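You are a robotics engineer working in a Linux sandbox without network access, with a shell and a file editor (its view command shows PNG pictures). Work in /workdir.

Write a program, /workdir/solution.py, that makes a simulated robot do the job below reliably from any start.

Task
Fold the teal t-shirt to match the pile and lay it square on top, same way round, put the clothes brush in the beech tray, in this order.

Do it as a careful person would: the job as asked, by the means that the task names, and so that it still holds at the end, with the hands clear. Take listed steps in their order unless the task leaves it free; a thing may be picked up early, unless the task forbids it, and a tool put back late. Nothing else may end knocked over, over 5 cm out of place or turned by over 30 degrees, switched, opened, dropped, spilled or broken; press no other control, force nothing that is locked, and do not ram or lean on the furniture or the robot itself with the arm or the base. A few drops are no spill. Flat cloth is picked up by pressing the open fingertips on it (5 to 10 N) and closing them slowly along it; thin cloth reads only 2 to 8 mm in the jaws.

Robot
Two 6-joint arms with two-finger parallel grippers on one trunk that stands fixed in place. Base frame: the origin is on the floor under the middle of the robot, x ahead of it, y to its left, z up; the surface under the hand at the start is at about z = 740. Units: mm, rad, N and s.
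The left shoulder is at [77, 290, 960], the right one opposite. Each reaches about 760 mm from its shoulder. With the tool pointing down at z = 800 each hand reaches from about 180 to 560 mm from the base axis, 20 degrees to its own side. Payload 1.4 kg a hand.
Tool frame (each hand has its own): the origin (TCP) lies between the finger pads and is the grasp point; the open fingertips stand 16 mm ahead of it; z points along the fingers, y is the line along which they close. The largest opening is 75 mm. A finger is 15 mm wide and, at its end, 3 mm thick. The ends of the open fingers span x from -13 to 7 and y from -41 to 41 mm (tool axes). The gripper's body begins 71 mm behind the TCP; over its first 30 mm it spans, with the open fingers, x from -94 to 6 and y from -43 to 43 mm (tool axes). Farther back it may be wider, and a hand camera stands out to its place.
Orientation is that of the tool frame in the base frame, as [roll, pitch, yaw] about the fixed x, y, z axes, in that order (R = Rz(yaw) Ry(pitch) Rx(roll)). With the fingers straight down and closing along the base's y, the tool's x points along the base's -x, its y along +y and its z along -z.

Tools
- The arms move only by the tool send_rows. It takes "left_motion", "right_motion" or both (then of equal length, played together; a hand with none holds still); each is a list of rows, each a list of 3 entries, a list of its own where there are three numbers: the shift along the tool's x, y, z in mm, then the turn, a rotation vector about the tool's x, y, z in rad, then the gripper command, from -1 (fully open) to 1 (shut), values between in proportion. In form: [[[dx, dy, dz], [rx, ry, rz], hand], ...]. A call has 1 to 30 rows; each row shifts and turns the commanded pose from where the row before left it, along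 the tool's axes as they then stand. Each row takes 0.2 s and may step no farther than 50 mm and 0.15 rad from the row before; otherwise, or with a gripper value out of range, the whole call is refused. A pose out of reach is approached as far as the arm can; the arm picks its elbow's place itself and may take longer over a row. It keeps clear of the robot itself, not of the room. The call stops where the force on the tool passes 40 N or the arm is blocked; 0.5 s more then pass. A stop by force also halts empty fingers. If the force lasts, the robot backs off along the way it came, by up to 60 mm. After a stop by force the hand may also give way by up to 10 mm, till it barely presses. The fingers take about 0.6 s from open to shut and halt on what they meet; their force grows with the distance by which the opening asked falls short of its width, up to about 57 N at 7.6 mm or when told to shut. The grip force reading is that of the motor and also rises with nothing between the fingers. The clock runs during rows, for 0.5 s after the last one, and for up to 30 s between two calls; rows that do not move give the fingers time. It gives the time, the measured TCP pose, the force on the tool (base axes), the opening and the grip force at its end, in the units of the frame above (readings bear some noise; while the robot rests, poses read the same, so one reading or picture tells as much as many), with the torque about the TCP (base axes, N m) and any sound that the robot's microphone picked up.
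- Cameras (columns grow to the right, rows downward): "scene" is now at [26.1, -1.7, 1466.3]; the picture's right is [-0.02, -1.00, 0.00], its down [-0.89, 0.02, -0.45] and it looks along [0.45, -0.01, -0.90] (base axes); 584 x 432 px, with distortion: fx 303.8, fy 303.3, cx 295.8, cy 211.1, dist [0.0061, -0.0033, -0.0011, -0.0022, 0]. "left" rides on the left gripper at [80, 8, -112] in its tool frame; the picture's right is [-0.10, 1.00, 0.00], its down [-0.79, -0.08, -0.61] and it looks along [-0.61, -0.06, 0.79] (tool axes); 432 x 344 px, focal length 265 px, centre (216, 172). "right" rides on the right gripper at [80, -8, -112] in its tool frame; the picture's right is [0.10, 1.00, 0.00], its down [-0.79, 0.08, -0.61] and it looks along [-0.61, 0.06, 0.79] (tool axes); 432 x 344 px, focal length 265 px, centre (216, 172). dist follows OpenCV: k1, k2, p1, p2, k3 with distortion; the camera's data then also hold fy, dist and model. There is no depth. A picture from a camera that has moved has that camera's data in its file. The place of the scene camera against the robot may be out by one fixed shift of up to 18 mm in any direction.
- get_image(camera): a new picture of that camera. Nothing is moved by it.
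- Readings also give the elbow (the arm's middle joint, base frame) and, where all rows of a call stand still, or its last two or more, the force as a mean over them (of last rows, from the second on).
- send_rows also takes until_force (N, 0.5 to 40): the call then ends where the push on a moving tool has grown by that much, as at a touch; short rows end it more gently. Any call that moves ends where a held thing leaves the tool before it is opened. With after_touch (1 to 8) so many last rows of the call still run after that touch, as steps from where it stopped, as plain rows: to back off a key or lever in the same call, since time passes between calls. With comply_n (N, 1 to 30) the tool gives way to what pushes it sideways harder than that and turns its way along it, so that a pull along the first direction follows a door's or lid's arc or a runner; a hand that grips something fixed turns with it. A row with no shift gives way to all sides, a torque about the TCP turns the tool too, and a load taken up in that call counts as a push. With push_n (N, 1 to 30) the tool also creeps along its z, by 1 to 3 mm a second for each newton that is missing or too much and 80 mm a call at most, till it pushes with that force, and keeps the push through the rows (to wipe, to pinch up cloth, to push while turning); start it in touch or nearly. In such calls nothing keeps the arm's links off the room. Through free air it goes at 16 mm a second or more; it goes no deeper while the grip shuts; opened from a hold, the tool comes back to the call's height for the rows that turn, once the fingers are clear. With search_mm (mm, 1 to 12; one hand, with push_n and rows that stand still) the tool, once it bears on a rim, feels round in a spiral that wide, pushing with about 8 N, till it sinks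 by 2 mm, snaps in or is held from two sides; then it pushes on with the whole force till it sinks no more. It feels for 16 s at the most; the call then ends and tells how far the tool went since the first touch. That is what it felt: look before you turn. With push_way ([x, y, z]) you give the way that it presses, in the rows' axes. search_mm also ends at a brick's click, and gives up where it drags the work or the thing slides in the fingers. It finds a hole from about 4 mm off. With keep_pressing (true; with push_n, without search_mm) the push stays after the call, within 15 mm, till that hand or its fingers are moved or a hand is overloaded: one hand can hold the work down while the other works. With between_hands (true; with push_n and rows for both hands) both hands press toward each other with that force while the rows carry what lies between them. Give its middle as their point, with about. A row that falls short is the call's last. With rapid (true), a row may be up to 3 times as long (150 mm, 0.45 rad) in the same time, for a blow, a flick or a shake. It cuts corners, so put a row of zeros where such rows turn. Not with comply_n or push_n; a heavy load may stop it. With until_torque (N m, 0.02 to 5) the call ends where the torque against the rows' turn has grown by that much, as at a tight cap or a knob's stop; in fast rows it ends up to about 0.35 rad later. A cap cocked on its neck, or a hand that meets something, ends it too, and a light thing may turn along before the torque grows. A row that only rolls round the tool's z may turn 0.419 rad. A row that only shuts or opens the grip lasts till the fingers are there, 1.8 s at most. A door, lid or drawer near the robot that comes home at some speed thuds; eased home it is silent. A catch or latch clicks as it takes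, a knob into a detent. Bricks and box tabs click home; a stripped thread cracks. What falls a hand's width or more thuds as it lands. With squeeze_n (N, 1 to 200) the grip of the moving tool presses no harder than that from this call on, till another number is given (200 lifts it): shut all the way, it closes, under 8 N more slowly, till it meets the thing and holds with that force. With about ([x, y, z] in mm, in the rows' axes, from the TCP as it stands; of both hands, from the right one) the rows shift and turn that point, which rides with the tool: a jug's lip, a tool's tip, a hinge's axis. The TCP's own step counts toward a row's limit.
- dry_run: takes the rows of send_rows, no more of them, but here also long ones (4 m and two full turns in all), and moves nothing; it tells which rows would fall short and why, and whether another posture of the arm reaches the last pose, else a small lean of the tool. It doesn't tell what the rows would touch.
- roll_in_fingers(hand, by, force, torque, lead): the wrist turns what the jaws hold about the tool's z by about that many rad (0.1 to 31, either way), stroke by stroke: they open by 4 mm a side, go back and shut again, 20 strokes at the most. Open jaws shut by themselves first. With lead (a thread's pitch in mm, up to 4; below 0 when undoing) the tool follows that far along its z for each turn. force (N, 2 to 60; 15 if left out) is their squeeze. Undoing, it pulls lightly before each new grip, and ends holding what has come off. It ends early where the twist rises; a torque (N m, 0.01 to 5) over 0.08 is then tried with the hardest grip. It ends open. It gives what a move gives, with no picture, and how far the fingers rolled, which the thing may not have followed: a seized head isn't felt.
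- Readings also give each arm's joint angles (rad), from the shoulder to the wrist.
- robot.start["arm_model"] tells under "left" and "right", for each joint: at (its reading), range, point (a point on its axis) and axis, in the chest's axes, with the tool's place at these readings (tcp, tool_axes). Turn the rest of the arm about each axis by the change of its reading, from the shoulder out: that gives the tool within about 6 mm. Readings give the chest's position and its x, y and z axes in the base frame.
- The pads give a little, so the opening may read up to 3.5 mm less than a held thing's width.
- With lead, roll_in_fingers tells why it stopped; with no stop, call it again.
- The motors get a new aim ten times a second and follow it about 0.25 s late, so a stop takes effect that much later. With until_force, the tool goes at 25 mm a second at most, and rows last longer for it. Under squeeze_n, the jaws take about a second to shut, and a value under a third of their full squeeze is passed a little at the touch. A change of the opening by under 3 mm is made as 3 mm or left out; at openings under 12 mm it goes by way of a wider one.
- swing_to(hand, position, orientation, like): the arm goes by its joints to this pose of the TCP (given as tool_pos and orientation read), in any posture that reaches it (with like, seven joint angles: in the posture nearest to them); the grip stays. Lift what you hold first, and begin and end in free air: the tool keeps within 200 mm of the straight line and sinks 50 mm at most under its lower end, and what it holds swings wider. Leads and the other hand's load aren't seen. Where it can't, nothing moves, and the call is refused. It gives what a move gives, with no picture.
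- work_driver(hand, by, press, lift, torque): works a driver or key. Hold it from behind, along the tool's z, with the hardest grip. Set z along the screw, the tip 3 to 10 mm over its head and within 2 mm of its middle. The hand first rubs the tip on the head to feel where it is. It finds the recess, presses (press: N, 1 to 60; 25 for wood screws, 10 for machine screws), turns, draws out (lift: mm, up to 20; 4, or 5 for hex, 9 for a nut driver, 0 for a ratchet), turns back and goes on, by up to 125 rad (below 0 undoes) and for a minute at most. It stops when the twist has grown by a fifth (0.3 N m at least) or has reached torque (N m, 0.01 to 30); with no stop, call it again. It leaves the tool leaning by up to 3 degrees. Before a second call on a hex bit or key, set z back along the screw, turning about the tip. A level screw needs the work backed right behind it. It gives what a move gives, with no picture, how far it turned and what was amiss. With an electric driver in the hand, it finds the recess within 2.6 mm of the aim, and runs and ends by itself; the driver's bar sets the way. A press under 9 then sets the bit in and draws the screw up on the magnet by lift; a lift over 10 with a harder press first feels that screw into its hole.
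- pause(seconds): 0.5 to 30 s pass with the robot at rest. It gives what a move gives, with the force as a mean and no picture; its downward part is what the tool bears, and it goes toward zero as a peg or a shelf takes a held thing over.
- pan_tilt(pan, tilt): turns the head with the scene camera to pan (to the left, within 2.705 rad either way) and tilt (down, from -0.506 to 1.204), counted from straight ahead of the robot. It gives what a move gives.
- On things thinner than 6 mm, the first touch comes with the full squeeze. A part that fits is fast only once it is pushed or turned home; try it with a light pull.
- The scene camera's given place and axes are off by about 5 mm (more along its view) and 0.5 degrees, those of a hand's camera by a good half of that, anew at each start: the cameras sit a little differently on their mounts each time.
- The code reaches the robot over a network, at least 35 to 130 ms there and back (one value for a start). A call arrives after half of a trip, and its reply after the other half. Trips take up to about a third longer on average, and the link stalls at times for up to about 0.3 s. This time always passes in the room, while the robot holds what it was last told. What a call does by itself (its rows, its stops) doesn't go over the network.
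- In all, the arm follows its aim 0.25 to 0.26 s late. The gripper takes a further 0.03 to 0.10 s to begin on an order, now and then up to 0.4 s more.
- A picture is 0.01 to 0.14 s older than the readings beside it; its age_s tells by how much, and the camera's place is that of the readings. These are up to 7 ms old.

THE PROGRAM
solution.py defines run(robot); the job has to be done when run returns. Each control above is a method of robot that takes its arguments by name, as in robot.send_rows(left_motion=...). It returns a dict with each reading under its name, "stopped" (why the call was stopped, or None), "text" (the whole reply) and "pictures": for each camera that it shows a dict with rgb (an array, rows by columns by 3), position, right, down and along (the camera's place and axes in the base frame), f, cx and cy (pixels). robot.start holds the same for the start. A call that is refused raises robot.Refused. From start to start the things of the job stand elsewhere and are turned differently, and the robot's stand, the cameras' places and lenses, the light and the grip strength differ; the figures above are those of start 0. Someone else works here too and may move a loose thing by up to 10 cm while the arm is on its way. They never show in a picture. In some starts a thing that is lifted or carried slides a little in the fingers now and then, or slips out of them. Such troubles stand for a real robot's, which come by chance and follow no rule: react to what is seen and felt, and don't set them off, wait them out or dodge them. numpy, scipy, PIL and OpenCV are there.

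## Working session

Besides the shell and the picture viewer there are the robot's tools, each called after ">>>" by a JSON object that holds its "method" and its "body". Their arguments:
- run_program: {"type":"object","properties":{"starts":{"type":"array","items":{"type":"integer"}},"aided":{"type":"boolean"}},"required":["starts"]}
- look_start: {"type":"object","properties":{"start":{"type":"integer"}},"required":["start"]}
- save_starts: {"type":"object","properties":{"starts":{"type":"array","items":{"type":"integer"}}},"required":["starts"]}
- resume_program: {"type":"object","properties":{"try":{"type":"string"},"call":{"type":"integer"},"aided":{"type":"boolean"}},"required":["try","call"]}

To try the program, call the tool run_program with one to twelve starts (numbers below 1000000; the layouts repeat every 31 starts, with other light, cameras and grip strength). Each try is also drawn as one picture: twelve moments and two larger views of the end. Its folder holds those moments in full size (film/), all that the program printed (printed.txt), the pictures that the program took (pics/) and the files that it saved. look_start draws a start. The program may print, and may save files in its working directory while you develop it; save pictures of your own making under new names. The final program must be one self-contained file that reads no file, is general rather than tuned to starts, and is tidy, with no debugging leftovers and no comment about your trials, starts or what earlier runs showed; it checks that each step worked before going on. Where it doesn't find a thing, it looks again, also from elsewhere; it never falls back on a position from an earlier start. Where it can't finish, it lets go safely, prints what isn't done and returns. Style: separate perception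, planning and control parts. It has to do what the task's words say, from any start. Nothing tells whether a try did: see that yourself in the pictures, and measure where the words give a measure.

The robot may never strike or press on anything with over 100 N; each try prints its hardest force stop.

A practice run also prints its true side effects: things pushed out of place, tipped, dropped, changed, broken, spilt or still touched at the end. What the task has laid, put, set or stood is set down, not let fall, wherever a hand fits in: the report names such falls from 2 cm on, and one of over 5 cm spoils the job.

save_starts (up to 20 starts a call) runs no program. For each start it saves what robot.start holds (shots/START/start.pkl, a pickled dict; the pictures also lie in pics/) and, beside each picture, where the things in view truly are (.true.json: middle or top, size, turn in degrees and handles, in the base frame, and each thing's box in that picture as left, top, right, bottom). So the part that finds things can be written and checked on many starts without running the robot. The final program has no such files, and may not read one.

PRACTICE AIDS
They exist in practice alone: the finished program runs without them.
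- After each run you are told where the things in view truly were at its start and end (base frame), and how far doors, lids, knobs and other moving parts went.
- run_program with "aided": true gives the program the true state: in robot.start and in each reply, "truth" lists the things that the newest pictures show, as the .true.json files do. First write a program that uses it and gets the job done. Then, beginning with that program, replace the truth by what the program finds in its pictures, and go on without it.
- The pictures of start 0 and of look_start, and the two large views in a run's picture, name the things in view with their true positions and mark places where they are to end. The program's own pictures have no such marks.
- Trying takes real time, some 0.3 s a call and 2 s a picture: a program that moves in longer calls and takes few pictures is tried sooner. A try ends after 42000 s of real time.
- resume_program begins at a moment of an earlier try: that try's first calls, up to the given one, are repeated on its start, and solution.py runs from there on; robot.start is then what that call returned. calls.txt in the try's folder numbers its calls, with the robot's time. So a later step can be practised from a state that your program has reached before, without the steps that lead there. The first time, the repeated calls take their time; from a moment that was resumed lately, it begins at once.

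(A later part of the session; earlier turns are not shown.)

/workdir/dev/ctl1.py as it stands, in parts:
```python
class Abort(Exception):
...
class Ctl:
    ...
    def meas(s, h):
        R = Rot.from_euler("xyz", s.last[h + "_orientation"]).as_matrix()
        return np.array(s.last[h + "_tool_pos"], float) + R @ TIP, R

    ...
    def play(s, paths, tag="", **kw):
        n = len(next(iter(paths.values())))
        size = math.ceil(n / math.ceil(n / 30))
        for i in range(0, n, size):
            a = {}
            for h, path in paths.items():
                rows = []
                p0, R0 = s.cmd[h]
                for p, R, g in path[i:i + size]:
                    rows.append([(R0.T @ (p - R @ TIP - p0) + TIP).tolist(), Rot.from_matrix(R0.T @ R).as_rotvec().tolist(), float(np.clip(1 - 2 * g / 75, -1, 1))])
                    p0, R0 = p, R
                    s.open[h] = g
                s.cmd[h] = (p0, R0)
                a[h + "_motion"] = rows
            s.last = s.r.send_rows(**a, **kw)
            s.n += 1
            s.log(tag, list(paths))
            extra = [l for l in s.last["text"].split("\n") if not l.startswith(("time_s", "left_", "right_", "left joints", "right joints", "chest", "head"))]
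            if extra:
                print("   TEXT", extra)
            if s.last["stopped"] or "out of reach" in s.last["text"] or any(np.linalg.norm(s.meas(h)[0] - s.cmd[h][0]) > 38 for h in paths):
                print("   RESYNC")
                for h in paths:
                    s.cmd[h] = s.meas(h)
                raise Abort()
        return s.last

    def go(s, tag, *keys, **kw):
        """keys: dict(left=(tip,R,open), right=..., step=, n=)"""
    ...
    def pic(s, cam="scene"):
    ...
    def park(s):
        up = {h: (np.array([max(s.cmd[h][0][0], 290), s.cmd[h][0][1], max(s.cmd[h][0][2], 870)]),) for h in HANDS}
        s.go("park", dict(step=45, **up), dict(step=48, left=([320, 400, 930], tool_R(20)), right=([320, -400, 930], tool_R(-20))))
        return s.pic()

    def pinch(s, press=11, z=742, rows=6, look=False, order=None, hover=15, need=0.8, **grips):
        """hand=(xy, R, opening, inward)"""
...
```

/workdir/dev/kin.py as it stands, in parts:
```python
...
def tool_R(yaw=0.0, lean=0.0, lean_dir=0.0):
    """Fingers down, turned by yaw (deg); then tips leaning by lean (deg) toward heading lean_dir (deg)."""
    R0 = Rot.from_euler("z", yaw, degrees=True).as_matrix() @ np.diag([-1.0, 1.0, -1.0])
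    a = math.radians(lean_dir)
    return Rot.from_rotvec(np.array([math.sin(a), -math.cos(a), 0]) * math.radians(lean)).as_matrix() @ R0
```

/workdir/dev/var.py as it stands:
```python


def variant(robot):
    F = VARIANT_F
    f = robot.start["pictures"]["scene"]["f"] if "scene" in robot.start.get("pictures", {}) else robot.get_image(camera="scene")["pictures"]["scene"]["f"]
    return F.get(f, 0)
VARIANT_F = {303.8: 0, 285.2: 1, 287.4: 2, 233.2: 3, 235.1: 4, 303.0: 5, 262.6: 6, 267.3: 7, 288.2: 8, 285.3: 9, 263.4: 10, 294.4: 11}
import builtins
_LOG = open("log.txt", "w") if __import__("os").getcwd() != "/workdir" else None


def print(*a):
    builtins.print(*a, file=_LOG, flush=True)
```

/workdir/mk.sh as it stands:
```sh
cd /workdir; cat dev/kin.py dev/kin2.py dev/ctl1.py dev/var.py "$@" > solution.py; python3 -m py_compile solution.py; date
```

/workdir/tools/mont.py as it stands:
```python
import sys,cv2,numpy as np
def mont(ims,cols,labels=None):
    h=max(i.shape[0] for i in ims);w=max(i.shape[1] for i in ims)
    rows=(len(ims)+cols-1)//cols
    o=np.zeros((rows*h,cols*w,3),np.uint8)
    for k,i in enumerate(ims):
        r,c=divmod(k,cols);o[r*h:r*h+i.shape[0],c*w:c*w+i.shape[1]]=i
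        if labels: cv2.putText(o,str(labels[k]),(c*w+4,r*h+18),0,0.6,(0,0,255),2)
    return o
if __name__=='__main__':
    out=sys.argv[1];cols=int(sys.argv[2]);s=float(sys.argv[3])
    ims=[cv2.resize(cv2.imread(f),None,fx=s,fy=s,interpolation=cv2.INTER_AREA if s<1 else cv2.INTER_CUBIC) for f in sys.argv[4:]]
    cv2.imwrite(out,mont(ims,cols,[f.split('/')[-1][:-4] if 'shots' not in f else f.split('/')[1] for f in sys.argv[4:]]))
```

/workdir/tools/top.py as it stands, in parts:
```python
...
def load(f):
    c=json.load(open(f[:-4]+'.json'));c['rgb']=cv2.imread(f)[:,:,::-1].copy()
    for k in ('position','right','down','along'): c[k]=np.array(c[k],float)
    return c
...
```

View /workdir/v/a.png

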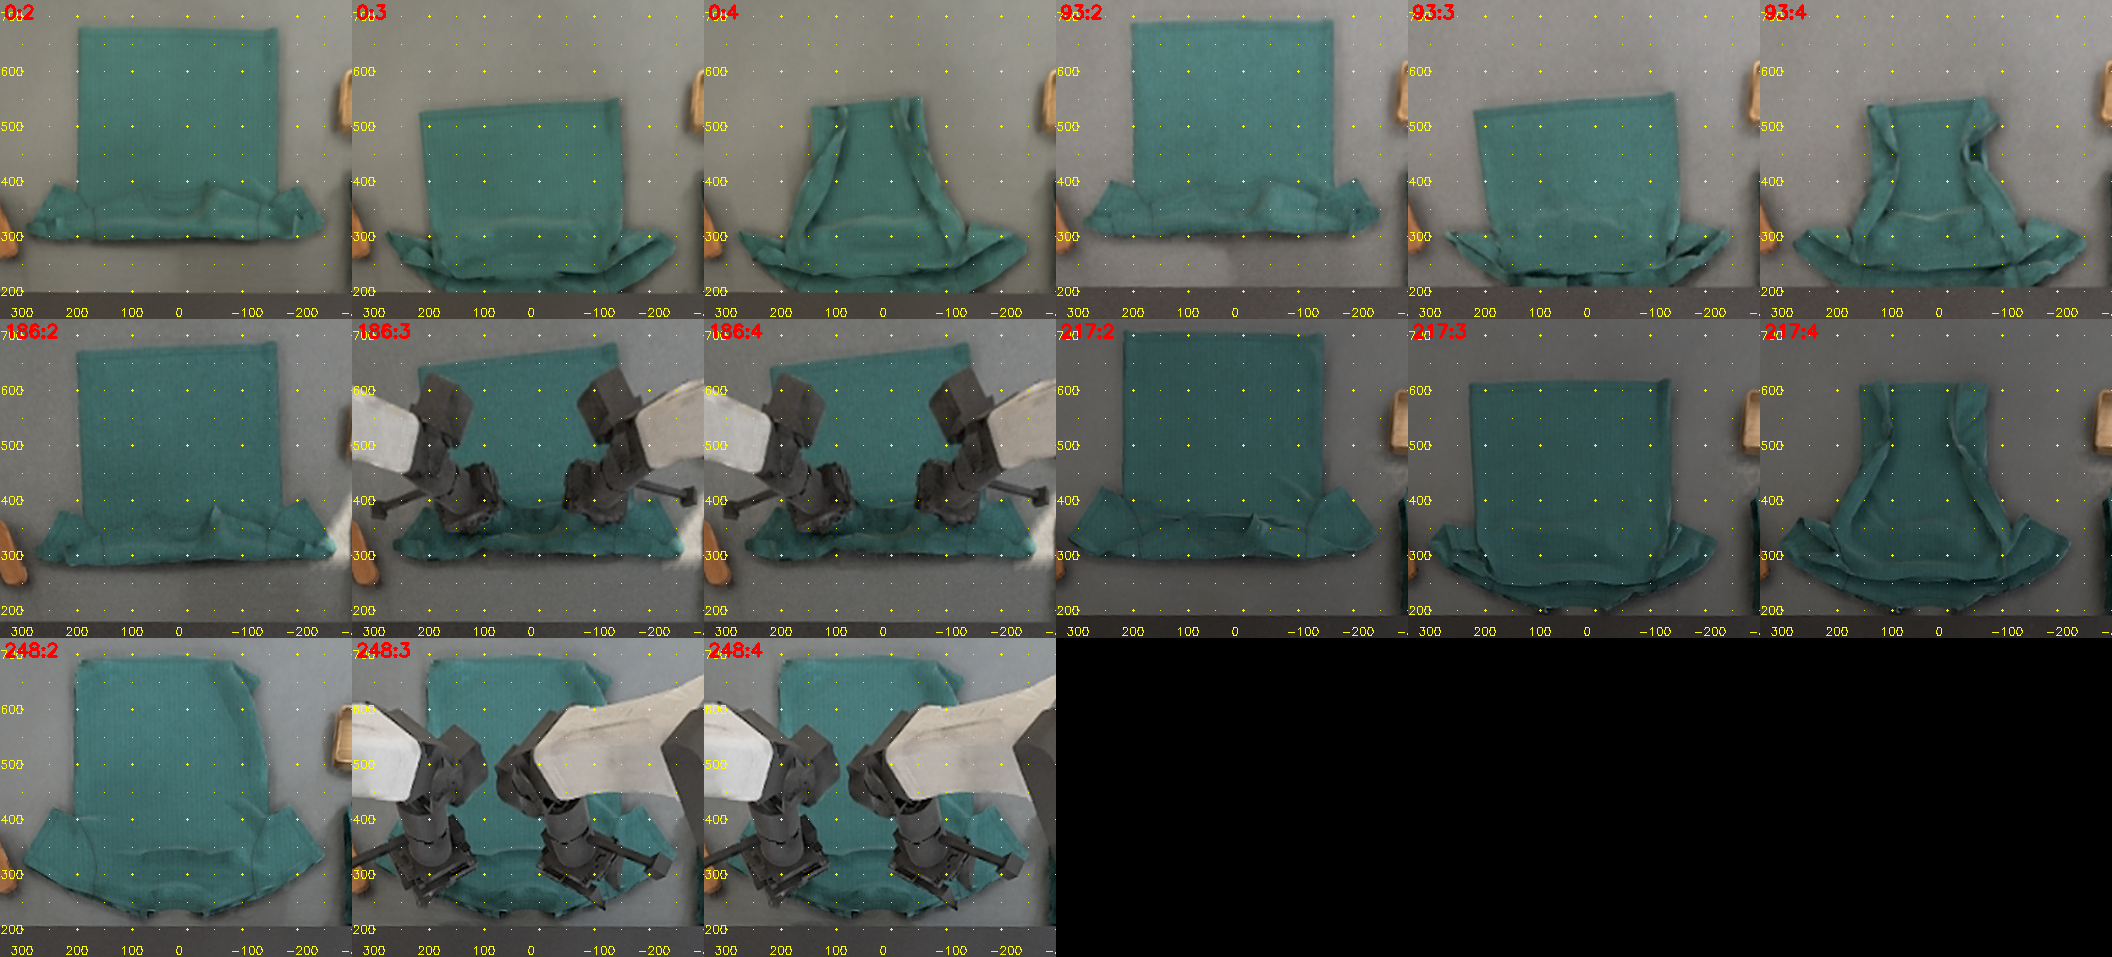

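View /workdir/runs/008_start155/film.png

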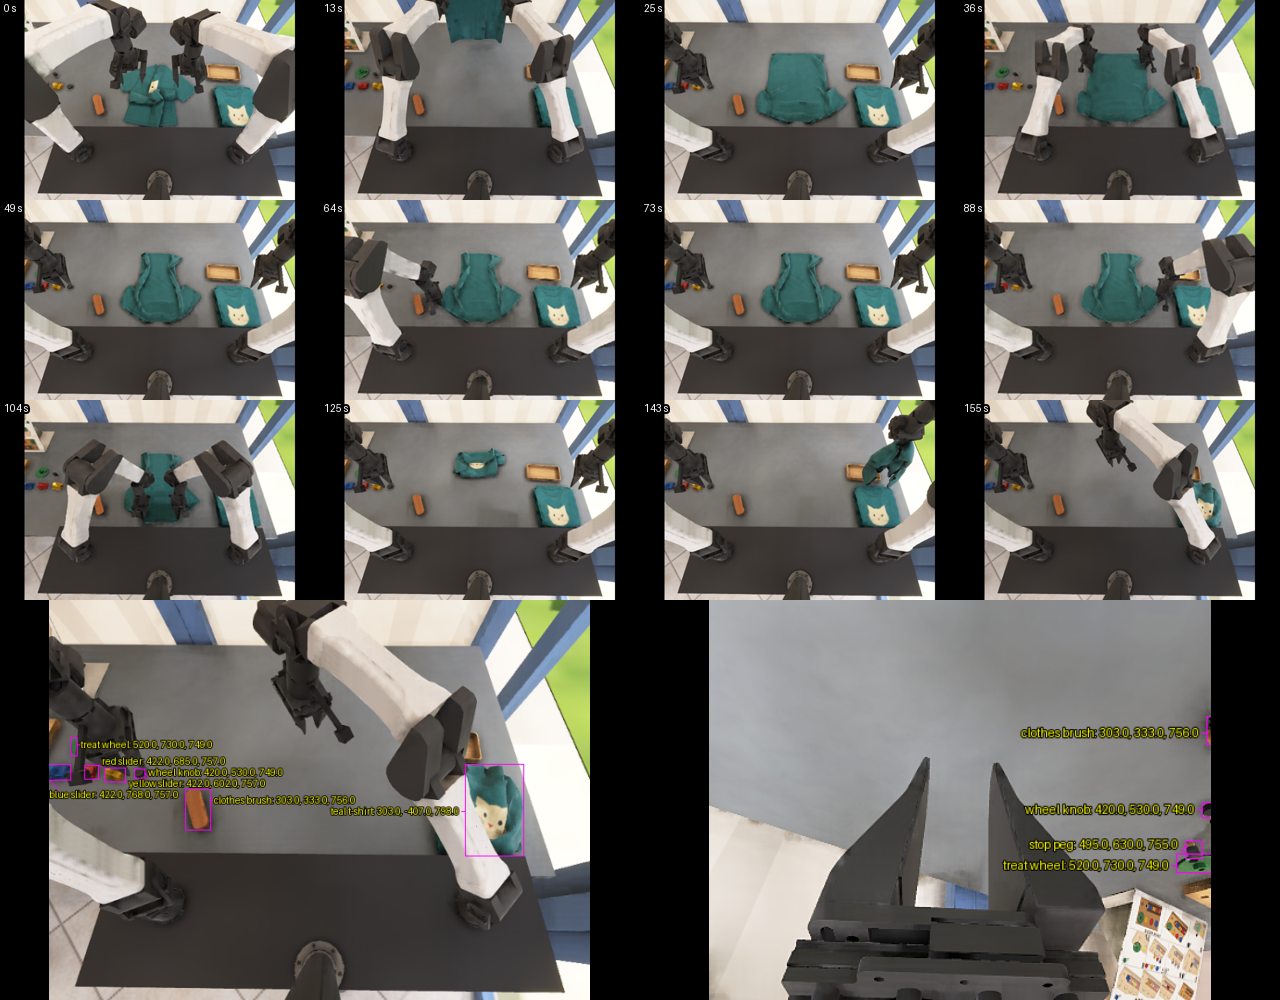

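```bash
cd /workdir
cat tools/tab.py; cat tools/fake.py; python3 - <<'E'
import json,glob,numpy as np
for k in range(20):
    T=json.load(open(glob.glob(f'/workdir/shots/{k}/pics/*scene.true.json')[0]))
    T=T if isinstance(T,list) else T['things']
    P=[t for t in T if t['name'].startswith('folded')]
    S=[t for t in T if t['name']=='teal t-shirt'][0]
    B=[t for t in T if t['name']=='clothes brush']
    Y=[t for t in T if t['name']=='beech tray']
    if k==0: print(S,P[0])
    p=max(P,key=lambda t:t['centre'][2])['centre']
    fl=np.array([p[0]+115,p[1]+97])
    print(k,p[:2],'FL reach',round(np.linalg.norm(fl-[60,300])),'own',np.array(S['own_corners'])[:,:2].astype(int).tolist(),'neck',S['neck'][:2],'brush',B and B[0]['centre'][:2],'tray',Y and Y[0]['centre'][:2])
E
```

```text
import json,pickle,glob,numpy as np
import sys
for s in map(int,sys.argv[1:]):
    T={}
    for c in ['scene','left','right']:
        for t in json.load(open(f'shots/{s}/pics/000_{c}.true.json'))['things']:
            T.setdefault((t['name'],tuple(t.get('centre',t.get('top')))),t)
    d=pickle.load(open(f'shots/{s}/start.pkl','rb'))
    print(s,'L',d['left_tool_pos'],np.round(d['left_orientation'],1),'R',d['right_tool_pos'],'cam',d['pictures']['scene']['position'],d['pictures']['scene']['f'],d['head pan, tilt'],d['chest position'])
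    o=''
    for (n,c),t in T.items():
        if n=='teal t-shirt': print('   shirt',[int(x) for x in c],[[int(x) for x in p[:2]] for p in t['own_corners']],t['neck'],t['lies_open'])
        else: o+=f" {n[:9]} {[int(x) for x in c]} {t['yaw']}"
    print('  ',o)
"""Runs solution.py on a kinematic stand-in, to catch slips of the pen and poses out of reach."""
import sys,pickle,numpy as np,importlib.util
from scipy.spatial.transform import Rotation as Rot
sp=importlib.util.spec_from_file_location('solution','/workdir/solution.py');S=importlib.util.module_from_spec(sp);sp.loader.exec_module(S)
class Fake:
    class Refused(Exception):pass
    def __init__(s,k):
        s.start=pickle.load(open(f'/workdir/shots/{k}/start.pkl','rb'));s.d=dict(s.start)
    def send_rows(s,**a):
        s.d=dict(s.d)
        for h in('left','right'):
            if h+'_motion' not in a: continue
            p=np.array(s.d[h+'_tool_pos']);R=Rot.from_euler('xyz',s.d[h+'_orientation']).as_matrix();rows=a[h+'_motion'];assert len(rows)<=30
            m=9
            for d,r,g in rows:
                k=3 if a.get('rapid') else 1
                assert np.linalg.norm(d)<=50*k and np.linalg.norm(r)<=.15*k and abs(g)<=1,(d,r,g)
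                p=p+R@d;R=R@Rot.from_rotvec(r).as_matrix();m=min(m,S.margin(h,p,R))
            if m<0: print('   !! OUT OF REACH',h,round(m,2))
            s.d[h+'_tool_pos']=p;s.d[h+'_orientation']=Rot.from_matrix(R).as_euler('xyz');s.d[h+'_opening']=max(3,(1-g)*37.5)
        s.d['time_s']=round(s.d['time_s']+.2*len(rows)+.6,1)
        return s.d
    def get_image(s,camera): return dict(s.d,truth=[dict(name="teal t-shirt",centre=[400,0,745],own_corners=[[675,200,742],[675,-160,742],[290,-250,742],[290,290,742]],neck=[380,20,745],top_z=0,lies_open=0,corners=[[675,127,742],[675,-87,742],[431,-87,742],[431,127,742]])])
    def pan_tilt(s,**k): return s.d
    def pause(s,**k): return s.d
for k in sys.argv[1:]: S.run(Fake(int(k)))
{'name': 'teal t-shirt', 'centre': [384.0, 37.0, 747.0], 'corners': [[406.0, -206.0, 743.0], [586.0, -24.0, 744.0], [487.0, 270.0, 743.0], [220.0, 198.0, 742.0]], 'top_z': 787.0, 'own_corners': [[220.0, 198.0, 742.0], [202.0, -86.0, 742.0], [418.0, -202.0, 743.0], [496.0, 262.0, 743.0]], 'lies_open': 0.67, 'neck': [573.0, 9.0, 746.0], 'box': [202, 146, 363, 282]} {'name': 'folded teal t-shirt', 'centre': [306.0, -395.0, 771.0], 'size': [215.0, 244.0, 21.0], 'yaw': -91.0, 'tilt': 0, 'foot_top_z': [761.0, 781.0], 'box': [404, 189, 504, 278]}
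0 [306.0, -395.0] FL reach 699 own [[220, 198], [202, -86], [418, -202], [496, 262]] neck [573.0, 9.0] brush [303.0, 333.0] tray []
1 [311.0, -351.0] FL reach 664 own [[274, 217], [256, -67], [472, -183], [550, 281]] neck [627.0, 27.0] brush [266.0, 273.0] tray [575.0, -381.0]
2 [313.0, -376.0] FL reach 686 own [[260, 229], [238, -55], [453, -174], [537, 290]] neck [611.0, 35.0] brush [289.0, 319.0] tray [524.0, -376.0]
3 [411.0, -357.0] FL reach 729 own [[337, 222], [312, -61], [525, -183], [614, 280]] neck [686.0, 24.0] brush [392.0, 383.0] tray []
4 [359.0, -341.0] FL reach 684 own [[286, 257], [268, -27], [484, -143], [562, 321]] neck [639.0, 68.0] brush [423.0, 406.0] tray []
5 [361.0, -311.0] FL reach 661 own [[270, 249], [252, -36], [468, -152], [546, 312]] neck [623.0, 59.0] brush [455.0, 420.0] tray []
6 [310.0, -354.0] FL reach 666 own [[303, 223], [261, -59], [467, -193], [583, 264]] neck [639.0, 5.0] brush [281.0, 395.0] tray [619.0, -286.0]
7 [307.0, -304.0] FL reach 623 own [[264, 245], [239, -38], [454, -159], [541, 303]] neck [614.0, 46.0] brush [424.0, 396.0] tray [550.0, -203.0]
8 [357.0, -292.0] FL reach 644 own [[317, 245], [334, -39], [563, -128], [582, 343]] neck [691.0, 101.0] brush [487.0, 446.0] tray []
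9 [312.0, -393.0] FL reach 700 own [[220, 148], [202, -136], [418, -252], [496, 212]] neck [573.0, -41.0] brush [549.0, 315.0] tray [609.0, -296.0]
10 [312.0, -294.0] FL reach 618 own [[215, 321], [199, 37], [416, -78], [490, 387]] neck [570.0, 134.0] brush [310.0, 463.0] tray [531.0, -172.0]
11 [411.0, -302.0] FL reach 687 own [[355, 260], [332, -24], [546, -144], [632, 320]] neck [705.0, 65.0] brush [431.0, 441.0] tray []
12 [361.0, -416.0] FL reach 746 own [[270, 199], [252, -86], [468, -202], [546, 262]] neck [623.0, 9.0] brush [429.0, 329.0] tray [625.0, -296.0]
13 [361.0, -343.0] FL reach 686 own [[267, 215], [246, -69], [461, -188], [543, 277]] neck [618.0, 22.0] brush [400.0, 425.0] tray []
14 [361.0, -311.0] FL reach 661 own [[290, 241], [270, -43], [486, -160], [566, 304]] neck [642.0, 50.0] brush [371.0, 373.0] tray []
15 [301.0, -420.0] FL reach 718 own [[203, 137], [190, -147], [409, -259], [478, 207]] neck [560.0, -45.0] brush [351.0, 287.0] tray []
16 [357.0, -476.0] FL reach 794 own [[351, 114], [322, -169], [534, -293], [629, 168]] neck [697.0, -88.0] brush [460.0, 302.0] tray []
17 [356.0, -302.0] FL reach 651 own [[298, 241], [291, -44], [511, -152], [571, 316]] neck [658.0, 65.0] brush [445.0, 414.0] tray [601.0, -346.0]
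18 [305.0, -397.0] FL reach 700 own [[220, 148], [202, -136], [418, -252], [496, 212]] neck [573.0, -41.0] brush [454.0, 258.0] tray [610.0, -385.0]
19 [362.0, -475.0] FL reach 796 own [[301, 93], [281, -191], [496, -308], [577, 156]] neck [653.0, -98.0] brush [366.0, 276.0] tray [623.0, -361.0]
```

```bash
cd /workdir && cat tools/top.py; ls runs | head -80 | tr '\n' ' '; ls runs/001_start0/pics
```

```text
import sys,cv2,json,numpy as np
sys.path.insert(0,'/workdir/tools')
from mont import mont
def load(f):
    c=json.load(open(f[:-4]+'.json'));c['rgb']=cv2.imread(f)[:,:,::-1].copy()
    for k in ('position','right','down','along'): c[k]=np.array(c[k],float)
    return c
def proj(c,P):
    d=P-c['position'];z=d@c['along'];x=d@c['right']/z;y=d@c['down']/z
    k1,k2,p1,p2,k3=c.get('dist',[0]*5);r=x*x+y*y;g=1+k1*r+k2*r*r+k3*r**3
    return c['f']*(x*g+2*p1*x*y+p2*(r+2*x*x))+c['cx'],c.get('fy',c['f'])*(y*g+p1*(r+2*y*y)+2*p2*x*y)+c['cy']
def top(c,x0=130,x1=830,y0=-620,y1=520,s=0.8,z=742,grid=True):
    X,Y=np.meshgrid(np.arange(x1,x0,-1/s),np.arange(y1,y0,-1/s),indexing='ij')
    u,v=proj(c,np.stack([X,Y,X*0+z],-1))
    o=cv2.remap(c['rgb'][:,:,::-1],u.astype('f4'),v.astype('f4'),cv2.INTER_CUBIC)
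    o=(255*(o/255.)**0.75).astype('u1')
    if grid:
        for x in range(0,1000,50):
            for y in range(-700,700,50):
                cv2.circle(o,(int((y1-y)*s),int((x1-x)*s)),1 if x%100==0 and y%100==0 else 0,(0,255,255),-1)
        for x in range(0,1000,100): cv2.putText(o,str(x),(0,int((x1-x)*s)+4),0,.38,(0,255,255))
        for y in range(-700,700,100): cv2.putText(o,str(y),(int((y1-y)*s)-12,o.shape[0]-3),0,.38,(0,255,255))
    return o
if __name__=='__main__':
    import argparse,glob
    a=argparse.ArgumentParser();a.add_argument('f',nargs='+');a.add_argument('-c',type=int,default=2);a.add_argument('-s',type=float,default=.7)
    a.add_argument('-b',type=float,nargs=4,default=[130,830,-620,520]);a.add_argument('-z',type=float,default=742);a.add_argument('-o',default='/workdir/v/a.png')
    a=a.parse_args()
    cv2.imwrite(a.o,mont([top(load(f),*a.b,a.s,a.z) for f in a.f],a.c,[f.split('/')[1][:14]+' '+f.split('/')[-1][:3] for f in a.f]))
002_start1 003_start0 005_start0 005_start31 005_start62 005_start93 006_start0 006_start124 006_start155 006_start186 006_start217 006_start31 006_start62 006_start93 007_start0 007_start124 007_start155 007_start186 007_start217 007_start248 007_start279 007_start31 007_start62 007_start93 008_start0 008_start124 008_start155 008_start186 008_start217 008_start248 008_start31 008_start62 008_start93 ls: cannot access 'runs/001_start0/pics': No such file or directory
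```

```bash
cd /workdir && ls runs/002_start1/pics runs/003_start0/pics | tr '\n' ' '; python3 tools/top.py $(ls runs/002_start1/pics/*scene.png | sed -n 2p) $(ls runs/003_start0/pics/*scene.png | sed -n 2p) -s 1.5 -b 180 680 -240 320
```

```text
runs/002_start1/pics: 000_left.json 000_left.png 000_right.json 000_right.png 000_scene.json 000_scene.png  runs/003_start0/pics: 000_left.json 000_left.png 000_right.json 000_right.png 000_scene.json 000_scene.png 004_scene.json 004_scene.png 009_left.json 009_left.png 016_left.json 016_left.png 019_left.json 019_left.png 021_left.json 021_left.png 023_scene.json 023_scene.png 025_scene.json 025_scene.png 027_scene.json 027_scene.png 029_scene.json 029_scene.png 038_scene.json 038_scene.png 
```

View /workdir/v/a.png

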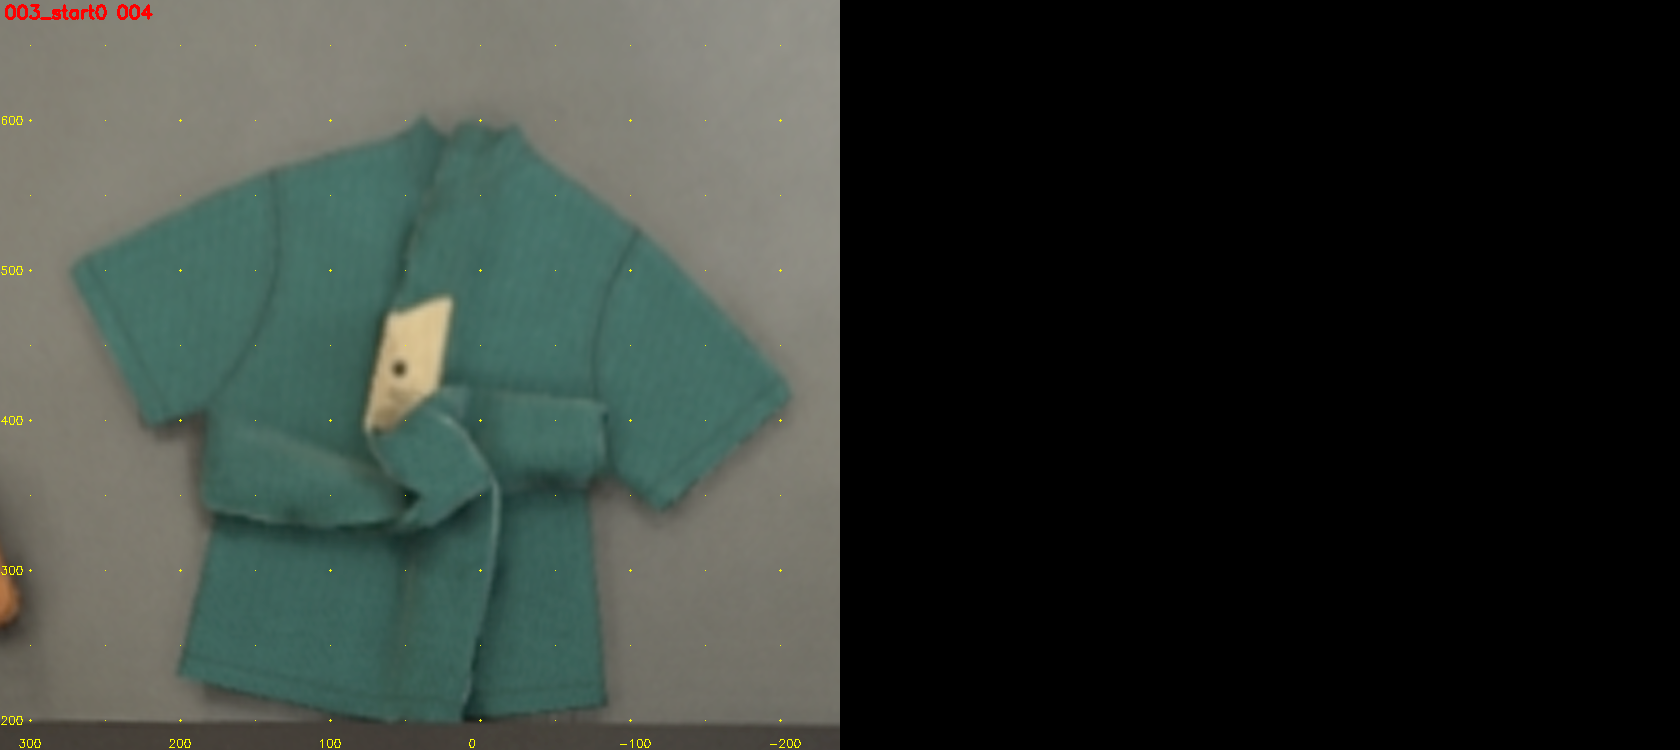

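```bash
cd /workdir && python3 - <<'E'
import re
s=open('dev/ctl1.py').read()
s=s.replace('''                for h in paths:
                    s.cmd[h] = s.meas(h)
                raise Abort()
''','''                far = max(np.linalg.norm(s.meas(h)[0] - s.cmd[h][0]) for h in paths)
                for h in paths:
                    if s.last["stopped"] or h + " hand out of reach" in s.last["text"]:
                        s.cmd[h] = s.meas(h)
                if far > 45:
                    raise Abort()
                if i + size < n:
                    s.go("back", dict({h: path[i + size - 1] for h, path in paths.items()}, raw=True))
''')
open('dev/ctl1.py','w').write(s)
E
cat > dev/jp.py <<'E'


def line(c, th, L, z, Rl=None, Rr=None, o=None, dz=0, **k):
    """th: direction from the right hand to the left hand"""
    e = np.array([math.cos(math.radians(th)), math.sin(math.radians(th))]) * L / 2
    return dict(left=([*(c + e), z + dz], Rl, o), right=([*(c - e), z - dz], Rr, o), **k)


def japan(c, radial=0, zrev=895, L=428, x0=462, y0=20, end=-123, low=0):
    R = c.pinch(press=13, need=2.4, right=((223, 123), tool_R(80) if radial else tool_R(15), 38, (.984, -.18)))["right"]
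    yr = 60 if radial else 15
    c.go("aside", dict(right=([240, 115, 775],), step=15), dict(right=([265, 95, 790], tool_R(yr, 35, 80))))
    c.pinch(press=13, left=((559, 92), tool_R(0), 38, (-1, 0)))
    C = lambda x, y=y0: np.array([x, y], float)
    ye = 110 if radial else 95
    K = lambda x, z, a, **k: line(C(x), 90, k.pop("L", L), z, tool_R(85, a), tool_R(ye, a), **k)
    c.go("lift", dict(left=(c.cmd["left"][0] + [0, 0, 60],), step=20),
         line(C(425, 65), 15, 360, 840, tool_R(15, 15), tool_R(yr + 10, 30, 60)),
         line(C(420, 40), 42, 405, 940, tool_R(40, 20), tool_R(yr + 30, 20, 30)),
         line(C(400, 20), 70, L - 4, 1060, tool_R(65, 35), tool_R(ye - 15, 30)),
         K(x0 - 100, 1140, 45), K(x0 - 160, 1150, 45, step=15))
    c.pic()
    xr = x0 + 15 + 1011 - zrev
    xe = x0 + end
    c.go("lay", K(x0 - 135, 1110, 42, step=15), K(x0 + 15, 1011, 35, step=22), K(xr, zrev, 35, step=22))
    c.pic()
    c.go("back", K((xr + xe) / 2, (zrev + 755) / 2 + 15 - low, 30, step=20), K(xe + 25, 772, 25, step=20), K(xe, 752, 25, step=10))
    c.go("open", K(xe - 3, 758, 25, o=30, n=3), K(xe - 25, 778, 25, step=10), K(xe - 25, 830, 15))
    c.park()


def onto(c, pile=(306, -395), inset=14, opening=46, uf=228, slack=0, over=0):
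    t = c.shirt
    Q = np.array(t["corners"])[:, :2]
    X, Y = np.sort(Q[:, 0]), np.sort(Q[:, 1])
    xn, xf, y = X[:2].mean() + inset, X[2:].mean() - inset, Y[:2].mean() + uf
    print("strip", xn, xf, y)
    if not 140 < xf - xn < 250:
        return
    c.pinch(press=15, hover=28, need=3.5, left=((xn, y), tool_R(-35, 30, -35), opening, (1, 0)), right=((xf, y), tool_R(25, 15, 25), opening, (-1, 0)))
    a, b = c.cmd["left"][0][:2], c.cmd["right"][0][:2]
    m, L = (a + b) / 2, np.linalg.norm(a - b) - slack
    px, py = pile
    C = lambda x, y=py: np.array([x, y], float)
    K = lambda x, z, **k: line(C(x), 90, k.pop("L", L), z, tool_R(-100, 45, -70), tool_R(-70, 15, 90), **k)
    c.go("up", line(m, 180, L, 790, step=15), line(m, 180, L, 900, step=25), line(m, 170, L, 1000, tool_R(-45, 35, -40), tool_R(15, 25, 40), step=25),
         line(m + [0, -80], 140, L, 1045, tool_R(-65, 40, -55), tool_R(-20, 25, 50), step=25))
    c.pic()
    c.go("over", K(px + 135 + over, 1045))
    c.pic()
    c.go("lay", K(px + 122 + over, 1008, step=15), K(px + 10, 900, step=20), K(px - 80, 822, step=20), K(px - 100, 797, step=10))
    c.go("open", K(px - 103, 800, o=32, n=3), K(px - 112, 830, L=L + 30, step=10), K(px - 80, 880, L=L + 60))
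    c.go("park", dict(left=([320, 400, 930], tool_R(20)), right=([330, -400, 950], tool_R(-20)), step=48), dict(right=([330, 60, 950], tool_R(40)), step=48))
    c.pic()
E
cat > dev/e6.py <<'E'


def run(robot):
    v = variant(robot)
    print("variant", v)
    c = Ctl(robot)
    try:
        c.park()
        japan(c, radial=v % 2, zrev=[895, 850, 925][v // 2 % 3], L=[428, 428, 420, 420, 435, 435][v])
        onto(c)
    except Abort:
        c.pic()
E
sh mk.sh dev/jp.py dev/e6.py; sed -i 's/corners=\[\[675,127,742\].*\]\])\])/corners=[[535,250,742],[535,-215,742],[320,-215,742],[320,250,742]])])/' tools/fake.py; python3 tools/fake.py 0 31 | grep -v "^    [lr] "
```

```text
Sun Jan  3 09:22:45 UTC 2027
variant 0
#1 park t=2.2 wall=0 
   truth c [400, 0, 745] own [[675, 200, 742], [675, -160, 742], [290, -250, 742], [290, 290, 742]] neck [380, 20, 745] top 0 open 0 cor [[535, 250], [535, -215], [320, -215], [320, 250]]
#2 pic scene
   pinch right [223 123] z [-0.41 -0.02 -0.91] y [-0.03  1.   -0.01] 0.0
#3 over t=5.8 wall=0 
#4 close t=9.0 wall=0 
#5 aside t=11.6 wall=0 
   pinch left [559  92] z [ 0.22 -0.   -0.98] y [-0.  1. -0.] 0.0
#6 over t=14.6 wall=0 
#7 close t=18.0 wall=0 
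#8 lift t=24.6 wall=0 
   truth c [400, 0, 745] own [[675, 200, 742], [675, -160, 742], [290, -250, 742], [290, 290, 742]] neck [380, 20, 745] top 0 open 0 cor [[535, 250], [535, -215], [320, -215], [320, 250]]
#9 pic scene
#10 lay t=29.4 wall=0 
   truth c [400, 0, 745] own [[675, 200, 742], [675, -160, 742], [290, -250, 742], [290, 290, 742]] neck [380, 20, 745] top 0 open 0 cor [[535, 250], [535, -215], [320, -215], [320, 250]]
#11 pic scene
#12 back t=33.6 wall=0 
#13 open t=35.8 wall=0 
#14 park t=39.6 wall=0 
   truth c [400, 0, 745] own [[675, 200, 742], [675, -160, 742], [290, -250, 742], [290, 290, 742]] neck [380, 20, 745] top 0 open 0 cor [[535, 250], [535, -215], [320, -215], [320, 250]]
#15 pic scene
strip 334.0 521.0 13.0
   pinch left [334.  13.] z [ 0.41 -0.29 -0.87] y [ 0.57  0.82 -0.  ] 0.0
   pinch right [521.  13.] z [ 0.25  0.12 -0.96] y [-0.42  0.91  0.  ] 0.0
#16 over t=42.8 wall=0 
#17 close t=46.8 wall=0 
#18 retry t=48.6 wall=0 
#19 close t=52.8 wall=0 
#20 retry t=54.6 wall=0 
#21 close t=59.0 wall=0 
#22 up t=64.0 wall=0 
   truth c [400, 0, 745] own [[675, 200, 742], [675, -160, 742], [290, -250, 742], [290, 290, 742]] neck [380, 20, 745] top 0 open 0 cor [[535, 250], [535, -215], [320, -215], [320, 250]]
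#23 pic scene
#24 over t=67.2 wall=0 
   truth c [400, 0, 745] own [[675, 200, 742], [675, -160, 742], [290, -250, 742], [290, 290, 742]] neck [380, 20, 745] top 0 open 0 cor [[535, 250], [535, -215], [320, -215], [320, 250]]
#25 pic scene
#26 lay t=73.6 wall=0 
#27 open t=76.4 wall=0 
#28 park t=82.2 wall=0 
   truth c [400, 0, 745] own [[675, 200, 742], [675, -160, 742], [290, -250, 742], [290, 290, 742]] neck [380, 20, 745] top 0 open 0 cor [[535, 250], [535, -215], [320, -215], [320, 250]]
#29 pic scene
variant 1
#1 park t=2.0 wall=0 
   truth c [400, 0, 745] own [[675, 200, 742], [675, -160, 742], [290, -250, 742], [290, 290, 742]] neck [380, 20, 745] top 0 open 0 cor [[535, 250], [535, -215], [320, -215], [320, 250]]
#2 pic scene
   pinch right [223 123] z [ 0.  0. -1.] y [-0.98  0.17  0.  ] 0.0
#3 over t=5.8 wall=0 
#4 close t=9.0 wall=0 
#5 aside t=11.6 wall=0 
   pinch left [559  92] z [ 0.22 -0.   -0.98] y [-0.  1. -0.] 0.0
#6 over t=14.6 wall=0 
#7 close t=18.0 wall=0 
#8 lift t=24.6 wall=0 
   truth c [400, 0, 745] own [[675, 200, 742], [675, -160, 742], [290, -250, 742], [290, 290, 742]] neck [380, 20, 745] top 0 open 0 cor [[535, 250], [535, -215], [320, -215], [320, 250]]
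#9 pic scene
#10 lay t=29.4 wall=0 
   truth c [400, 0, 745] own [[675, 200, 742], [675, -160, 742], [290, -250, 742], [290, 290, 742]] neck [380, 20, 745] top 0 open 0 cor [[535, 250], [535, -215], [320, -215], [320, 250]]
#11 pic scene
#12 back t=33.6 wall=0 
#13 open t=35.8 wall=0 
#14 park t=40.0 wall=0 
   truth c [400, 0, 745] own [[675, 200, 742], [675, -160, 742], [290, -250, 742], [290, 290, 742]] neck [380, 20, 745] top 0 open 0 cor [[535, 250], [535, -215], [320, -215], [320, 250]]
#15 pic scene
strip 334.0 521.0 13.0
   pinch left [334.  13.] z [ 0.41 -0.29 -0.87] y [ 0.57  0.82 -0.  ] 0.0
   pinch right [521.  13.] z [ 0.25  0.12 -0.96] y [-0.42  0.91  0.  ] 0.0
#16 over t=43.2 wall=0 
#17 close t=47.2 wall=0 
#18 retry t=49.0 wall=0 
#19 close t=53.2 wall=0 
#20 retry t=55.0 wall=0 
#21 close t=59.4 wall=0 
#22 up t=64.4 wall=0 
   truth c [400, 0, 745] own [[675, 200, 742], [675, -160, 742], [290, -250, 742], [290, 290, 742]] neck [380, 20, 745] top 0 open 0 cor [[535, 250], [535, -215], [320, -215], [320, 250]]
#23 pic scene
#24 over t=67.6 wall=0 
   truth c [400, 0, 745] own [[675, 200, 742], [675, -160, 742], [290, -250, 742], [290, 290, 742]] neck [380, 20, 745] top 0 open 0 cor [[535, 250], [535, -215], [320, -215], [320, 250]]
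#25 pic scene
#26 lay t=74.0 wall=0 
#27 open t=76.8 wall=0 
#28 park t=82.6 wall=0 
   truth c [400, 0, 745] own [[675, 200, 742], [675, -160, 742], [290, -250, 742], [290, 290, 742]] neck [380, 20, 745] top 0 open 0 cor [[535, 250], [535, -215], [320, -215], [320, 250]]
#29 pic scene
```

>>> {"method": "run_program", "body": {"starts": [0,31,62,93,124,155], "aided": true}}

```text
start 0: the program ran to its end; ended at 70 s after 27 calls; force stops 0; side effects: cat tee is still touched; picture: runs/009_start0/film.png
truly, at the start (base frame, mm): teal t-shirt middle [384.0, 37.0, 747.0], its own corners (two of the hem, then the upper outer ends) [[220.0, 198.0, 742.0], [202.0, -86.0, 742.0], [418.0, -202.0, 743.0], [496.0, 262.0, 743.0]], the middle of its top edge [573.0, 9.0, 746.0], 67% lying open; clothes brush middle [303.0, 333.0, 756.0], turned 114.0 degrees; tee tray top [519.0, -367.0, 745.0], turned -95.0 degrees; folded teal t-shirt middle [306.0, -395.0, 771.0], turned -91.0 degrees; folded teal t-shirt middle [303.0, -392.0, 750.0], turned -93.0 degrees
truly, at the end (base frame, mm): teal t-shirt middle [439.0, -423.0, 911.0], its own corners (two of the hem, then the upper outer ends) [[405.0, -319.0, 783.0], [419.0, -524.0, 816.0], [436.0, -505.0, 819.0], [425.0, -327.0, 806.0]], the middle of its top edge [464.0, -481.0, 808.0], 15% lying open; clothes brush middle [303.0, 333.0, 756.0], turned 114.0 degrees; folded teal t-shirt middle [306.0, -395.0, 771.0], turned -91.0 degrees; beech tray middle [519.0, -367.0, 752.0], turned -95.0 degrees; folded teal t-shirt middle [303.0, -392.0, 750.0], turned -93.0 degrees

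start 31: the program ran to its end; ended at 63 s after 25 calls; force stops 0; side effects: cat tee is still touched; picture: runs/009_start31/film.png
truly, at the start (base frame, mm): teal t-shirt middle [384.0, 37.0, 747.0], its own corners (two of the hem, then the upper outer ends) [[220.0, 198.0, 742.0], [202.0, -86.0, 742.0], [418.0, -202.0, 743.0], [496.0, 262.0, 743.0]], the middle of its top edge [573.0, 9.0, 746.0], 67% lying open; clothes brush middle [303.0, 333.0, 756.0], turned 114.0 degrees; tee tray top [519.0, -367.0, 745.0], turned -95.0 degrees; folded teal t-shirt middle [306.0, -395.0, 771.0], turned -91.0 degrees; folded teal t-shirt middle [303.0, -392.0, 750.0], turned -93.0 degrees; beech tray middle [519.0, -367.0, 752.0], turned -95.0 degrees
truly, at the end (base frame, mm): teal t-shirt middle [421.0, -426.0, 902.0], its own corners (two of the hem, then the upper outer ends) [[427.0, -386.0, 777.0], [421.0, -528.0, 795.0], [417.0, -462.0, 830.0], [429.0, -369.0, 788.0]], the middle of its top edge [432.0, -488.0, 821.0], 12% lying open; clothes brush middle [303.0, 333.0, 756.0], turned 114.0 degrees; tee tray top [519.0, -367.0, 745.0], turned -95.0 degrees; folded teal t-shirt middle [306.0, -395.0, 771.0], turned -91.0 degrees; beech tray middle [519.0, -367.0, 752.0], turned -95.0 degrees; folded teal t-shirt middle [303.0, -392.0, 750.0], turned -93.0 degrees

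start 62: the program ran to its end; ended at 67 s after 25 calls; force stops 0; side effects: cat tee is still touched; picture: runs/009_start62/film.png
truly, at the start (base frame, mm): teal t-shirt middle [384.0, 37.0, 747.0], its own corners (two of the hem, then the upper outer ends) [[220.0, 198.0, 742.0], [202.0, -86.0, 742.0], [418.0, -202.0, 743.0], [496.0, 262.0, 743.0]], the middle of its top edge [573.0, 9.0, 746.0], 67% lying open; clothes brush middle [303.0, 333.0, 756.0], turned 114.0 degrees; tee tray top [519.0, -367.0, 745.0], turned -95.0 degrees; folded teal t-shirt middle [306.0, -395.0, 771.0], turned -91.0 degrees; folded teal t-shirt middle [303.0, -392.0, 750.0], turned -93.0 degrees; beech tray middle [519.0, -367.0, 752.0], turned -95.0 degrees; wheel knob middle [420.0, 530.0, 749.0], turned -90.0 degrees
truly, at the end (base frame, mm): teal t-shirt middle [434.0, -424.0, 924.0], its own corners (two of the hem, then the upper outer ends) [[405.0, -319.0, 783.0], [390.0, -510.0, 836.0], [416.0, -515.0, 843.0], [442.0, -324.0, 792.0]], the middle of its top edge [450.0, -511.0, 835.0], 15% lying open; clothes brush middle [303.0, 333.0, 756.0], turned 114.0 degrees; beech tray middle [519.0, -367.0, 752.0], turned -95.0 degrees; folded teal t-shirt middle [306.0, -395.0, 771.0], turned -91.0 degrees; folded teal t-shirt middle [303.0, -392.0, 750.0], turned -93.0 degrees

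start 93: the program ran to its end; ended at 59 s after 23 calls; force stops 0; side effects: cat tee is still touched; picture: runs/009_start93/film.png
truly, at the start (base frame, mm): teal t-shirt middle [384.0, 37.0, 747.0], its own corners (two of the hem, then the upper outer ends) [[220.0, 198.0, 742.0], [202.0, -86.0, 742.0], [418.0, -202.0, 743.0], [496.0, 262.0, 743.0]], the middle of its top edge [573.0, 9.0, 746.0], 67% lying open; clothes brush middle [303.0, 333.0, 756.0], turned 114.0 degrees; tee tray top [519.0, -367.0, 745.0], turned -95.0 degrees; folded teal t-shirt middle [306.0, -395.0, 771.0], turned -91.0 degrees; folded teal t-shirt middle [303.0, -392.0, 750.0], turned -93.0 degrees; beech tray middle [519.0, -367.0, 752.0], turned -95.0 degrees
truly, at the end (base frame, mm): teal t-shirt middle [436.0, -404.0, 907.0], its own corners (two of the hem, then the upper outer ends) [[419.0, -374.0, 787.0], [421.0, -528.0, 776.0], [444.0, -475.0, 813.0], [445.0, -376.0, 826.0]], the middle of its top edge [456.0, -411.0, 806.0], 13% lying open; clothes brush middle [303.0, 333.0, 756.0], turned 114.0 degrees; folded teal t-shirt middle [306.0, -395.0, 771.0], turned -91.0 degrees; beech tray middle [519.0, -367.0, 752.0], turned -95.0 degrees; folded teal t-shirt middle [303.0, -392.0, 750.0], turned -93.0 degrees

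start 124: the program ran to its end; ended at 65 s after 25 calls; force stops 0; side effects: cat tee is still touched; picture: runs/009_start124/film.png
truly, at the start (base frame, mm): teal t-shirt middle [384.0, 37.0, 747.0], its own corners (two of the hem, then the upper outer ends) [[220.0, 198.0, 742.0], [202.0, -86.0, 742.0], [418.0, -202.0, 743.0], [496.0, 262.0, 743.0]], the middle of its top edge [573.0, 9.0, 746.0], 67% lying open; clothes brush middle [303.0, 333.0, 756.0], turned 114.0 degrees; tee tray top [519.0, -367.0, 745.0], turned -95.0 degrees; folded teal t-shirt middle [306.0, -395.0, 771.0], turned -91.0 degrees; folded teal t-shirt middle [303.0, -392.0, 750.0], turned -93.0 degrees; beech tray middle [519.0, -367.0, 752.0], turned -95.0 degrees; wheel knob middle [420.0, 530.0, 749.0], turned -90.0 degrees
truly, at the end (base frame, mm): teal t-shirt middle [438.0, -412.0, 912.0], its own corners (two of the hem, then the upper outer ends) [[427.0, -354.0, 789.0], [401.0, -503.0, 804.0], [420.0, -516.0, 821.0], [440.0, -356.0, 818.0]], the middle of its top edge [460.0, -437.0, 804.0], 14% lying open; clothes brush middle [303.0, 333.0, 756.0], turned 114.0 degrees; folded teal t-shirt middle [306.0, -395.0, 771.0], turned -91.0 degrees; beech tray middle [519.0, -367.0, 752.0], turned -95.0 degrees; folded teal t-shirt middle [303.0, -392.0, 750.0], turned -93.0 degrees

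start 155: the program ran to its end; ended at 88 s after 31 calls; force stops 0; side effects: none; picture: runs/009_start155/film.png
truly, at the start (base frame, mm): teal t-shirt middle [384.0, 37.0, 747.0], its own corners (two of the hem, then the upper outer ends) [[220.0, 198.0, 742.0], [202.0, -86.0, 742.0], [418.0, -202.0, 743.0], [496.0, 262.0, 743.0]], the middle of its top edge [573.0, 9.0, 746.0], 67% lying open; clothes brush middle [303.0, 333.0, 756.0], turned 114.0 degrees; tee tray top [519.0, -367.0, 745.0], turned -95.0 degrees; folded teal t-shirt middle [306.0, -395.0, 771.0], turned -91.0 degrees; folded teal t-shirt middle [303.0, -392.0, 750.0], turned -93.0 degrees; beech tray middle [519.0, -367.0, 752.0], turned -95.0 degrees
truly, at the end (base frame, mm): teal t-shirt middle [299.0, -395.0, 796.0], its own corners (two of the hem, then the upper outer ends) [[415.0, -330.0, 783.0], [385.0, -473.0, 792.0], [377.0, -451.0, 810.0], [366.0, -370.0, 809.0]], the middle of its top edge [410.0, -379.0, 784.0], 29% lying open; clothes brush middle [303.0, 333.0, 756.0], turned 114.0 degrees; wheel knob middle [420.0, 530.0, 749.0], turned -90.0 degrees; yellow slider middle [422.0, 602.0, 757.0], turned -102.0 degrees; red slider middle [422.0, 685.0, 757.0], turned -82.0 degrees; blue slider middle [422.0, 768.0, 757.0], turned -85.0 degrees; treat wheel middle [520.0, 730.0, 749.0], turned -90.0 degrees
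```

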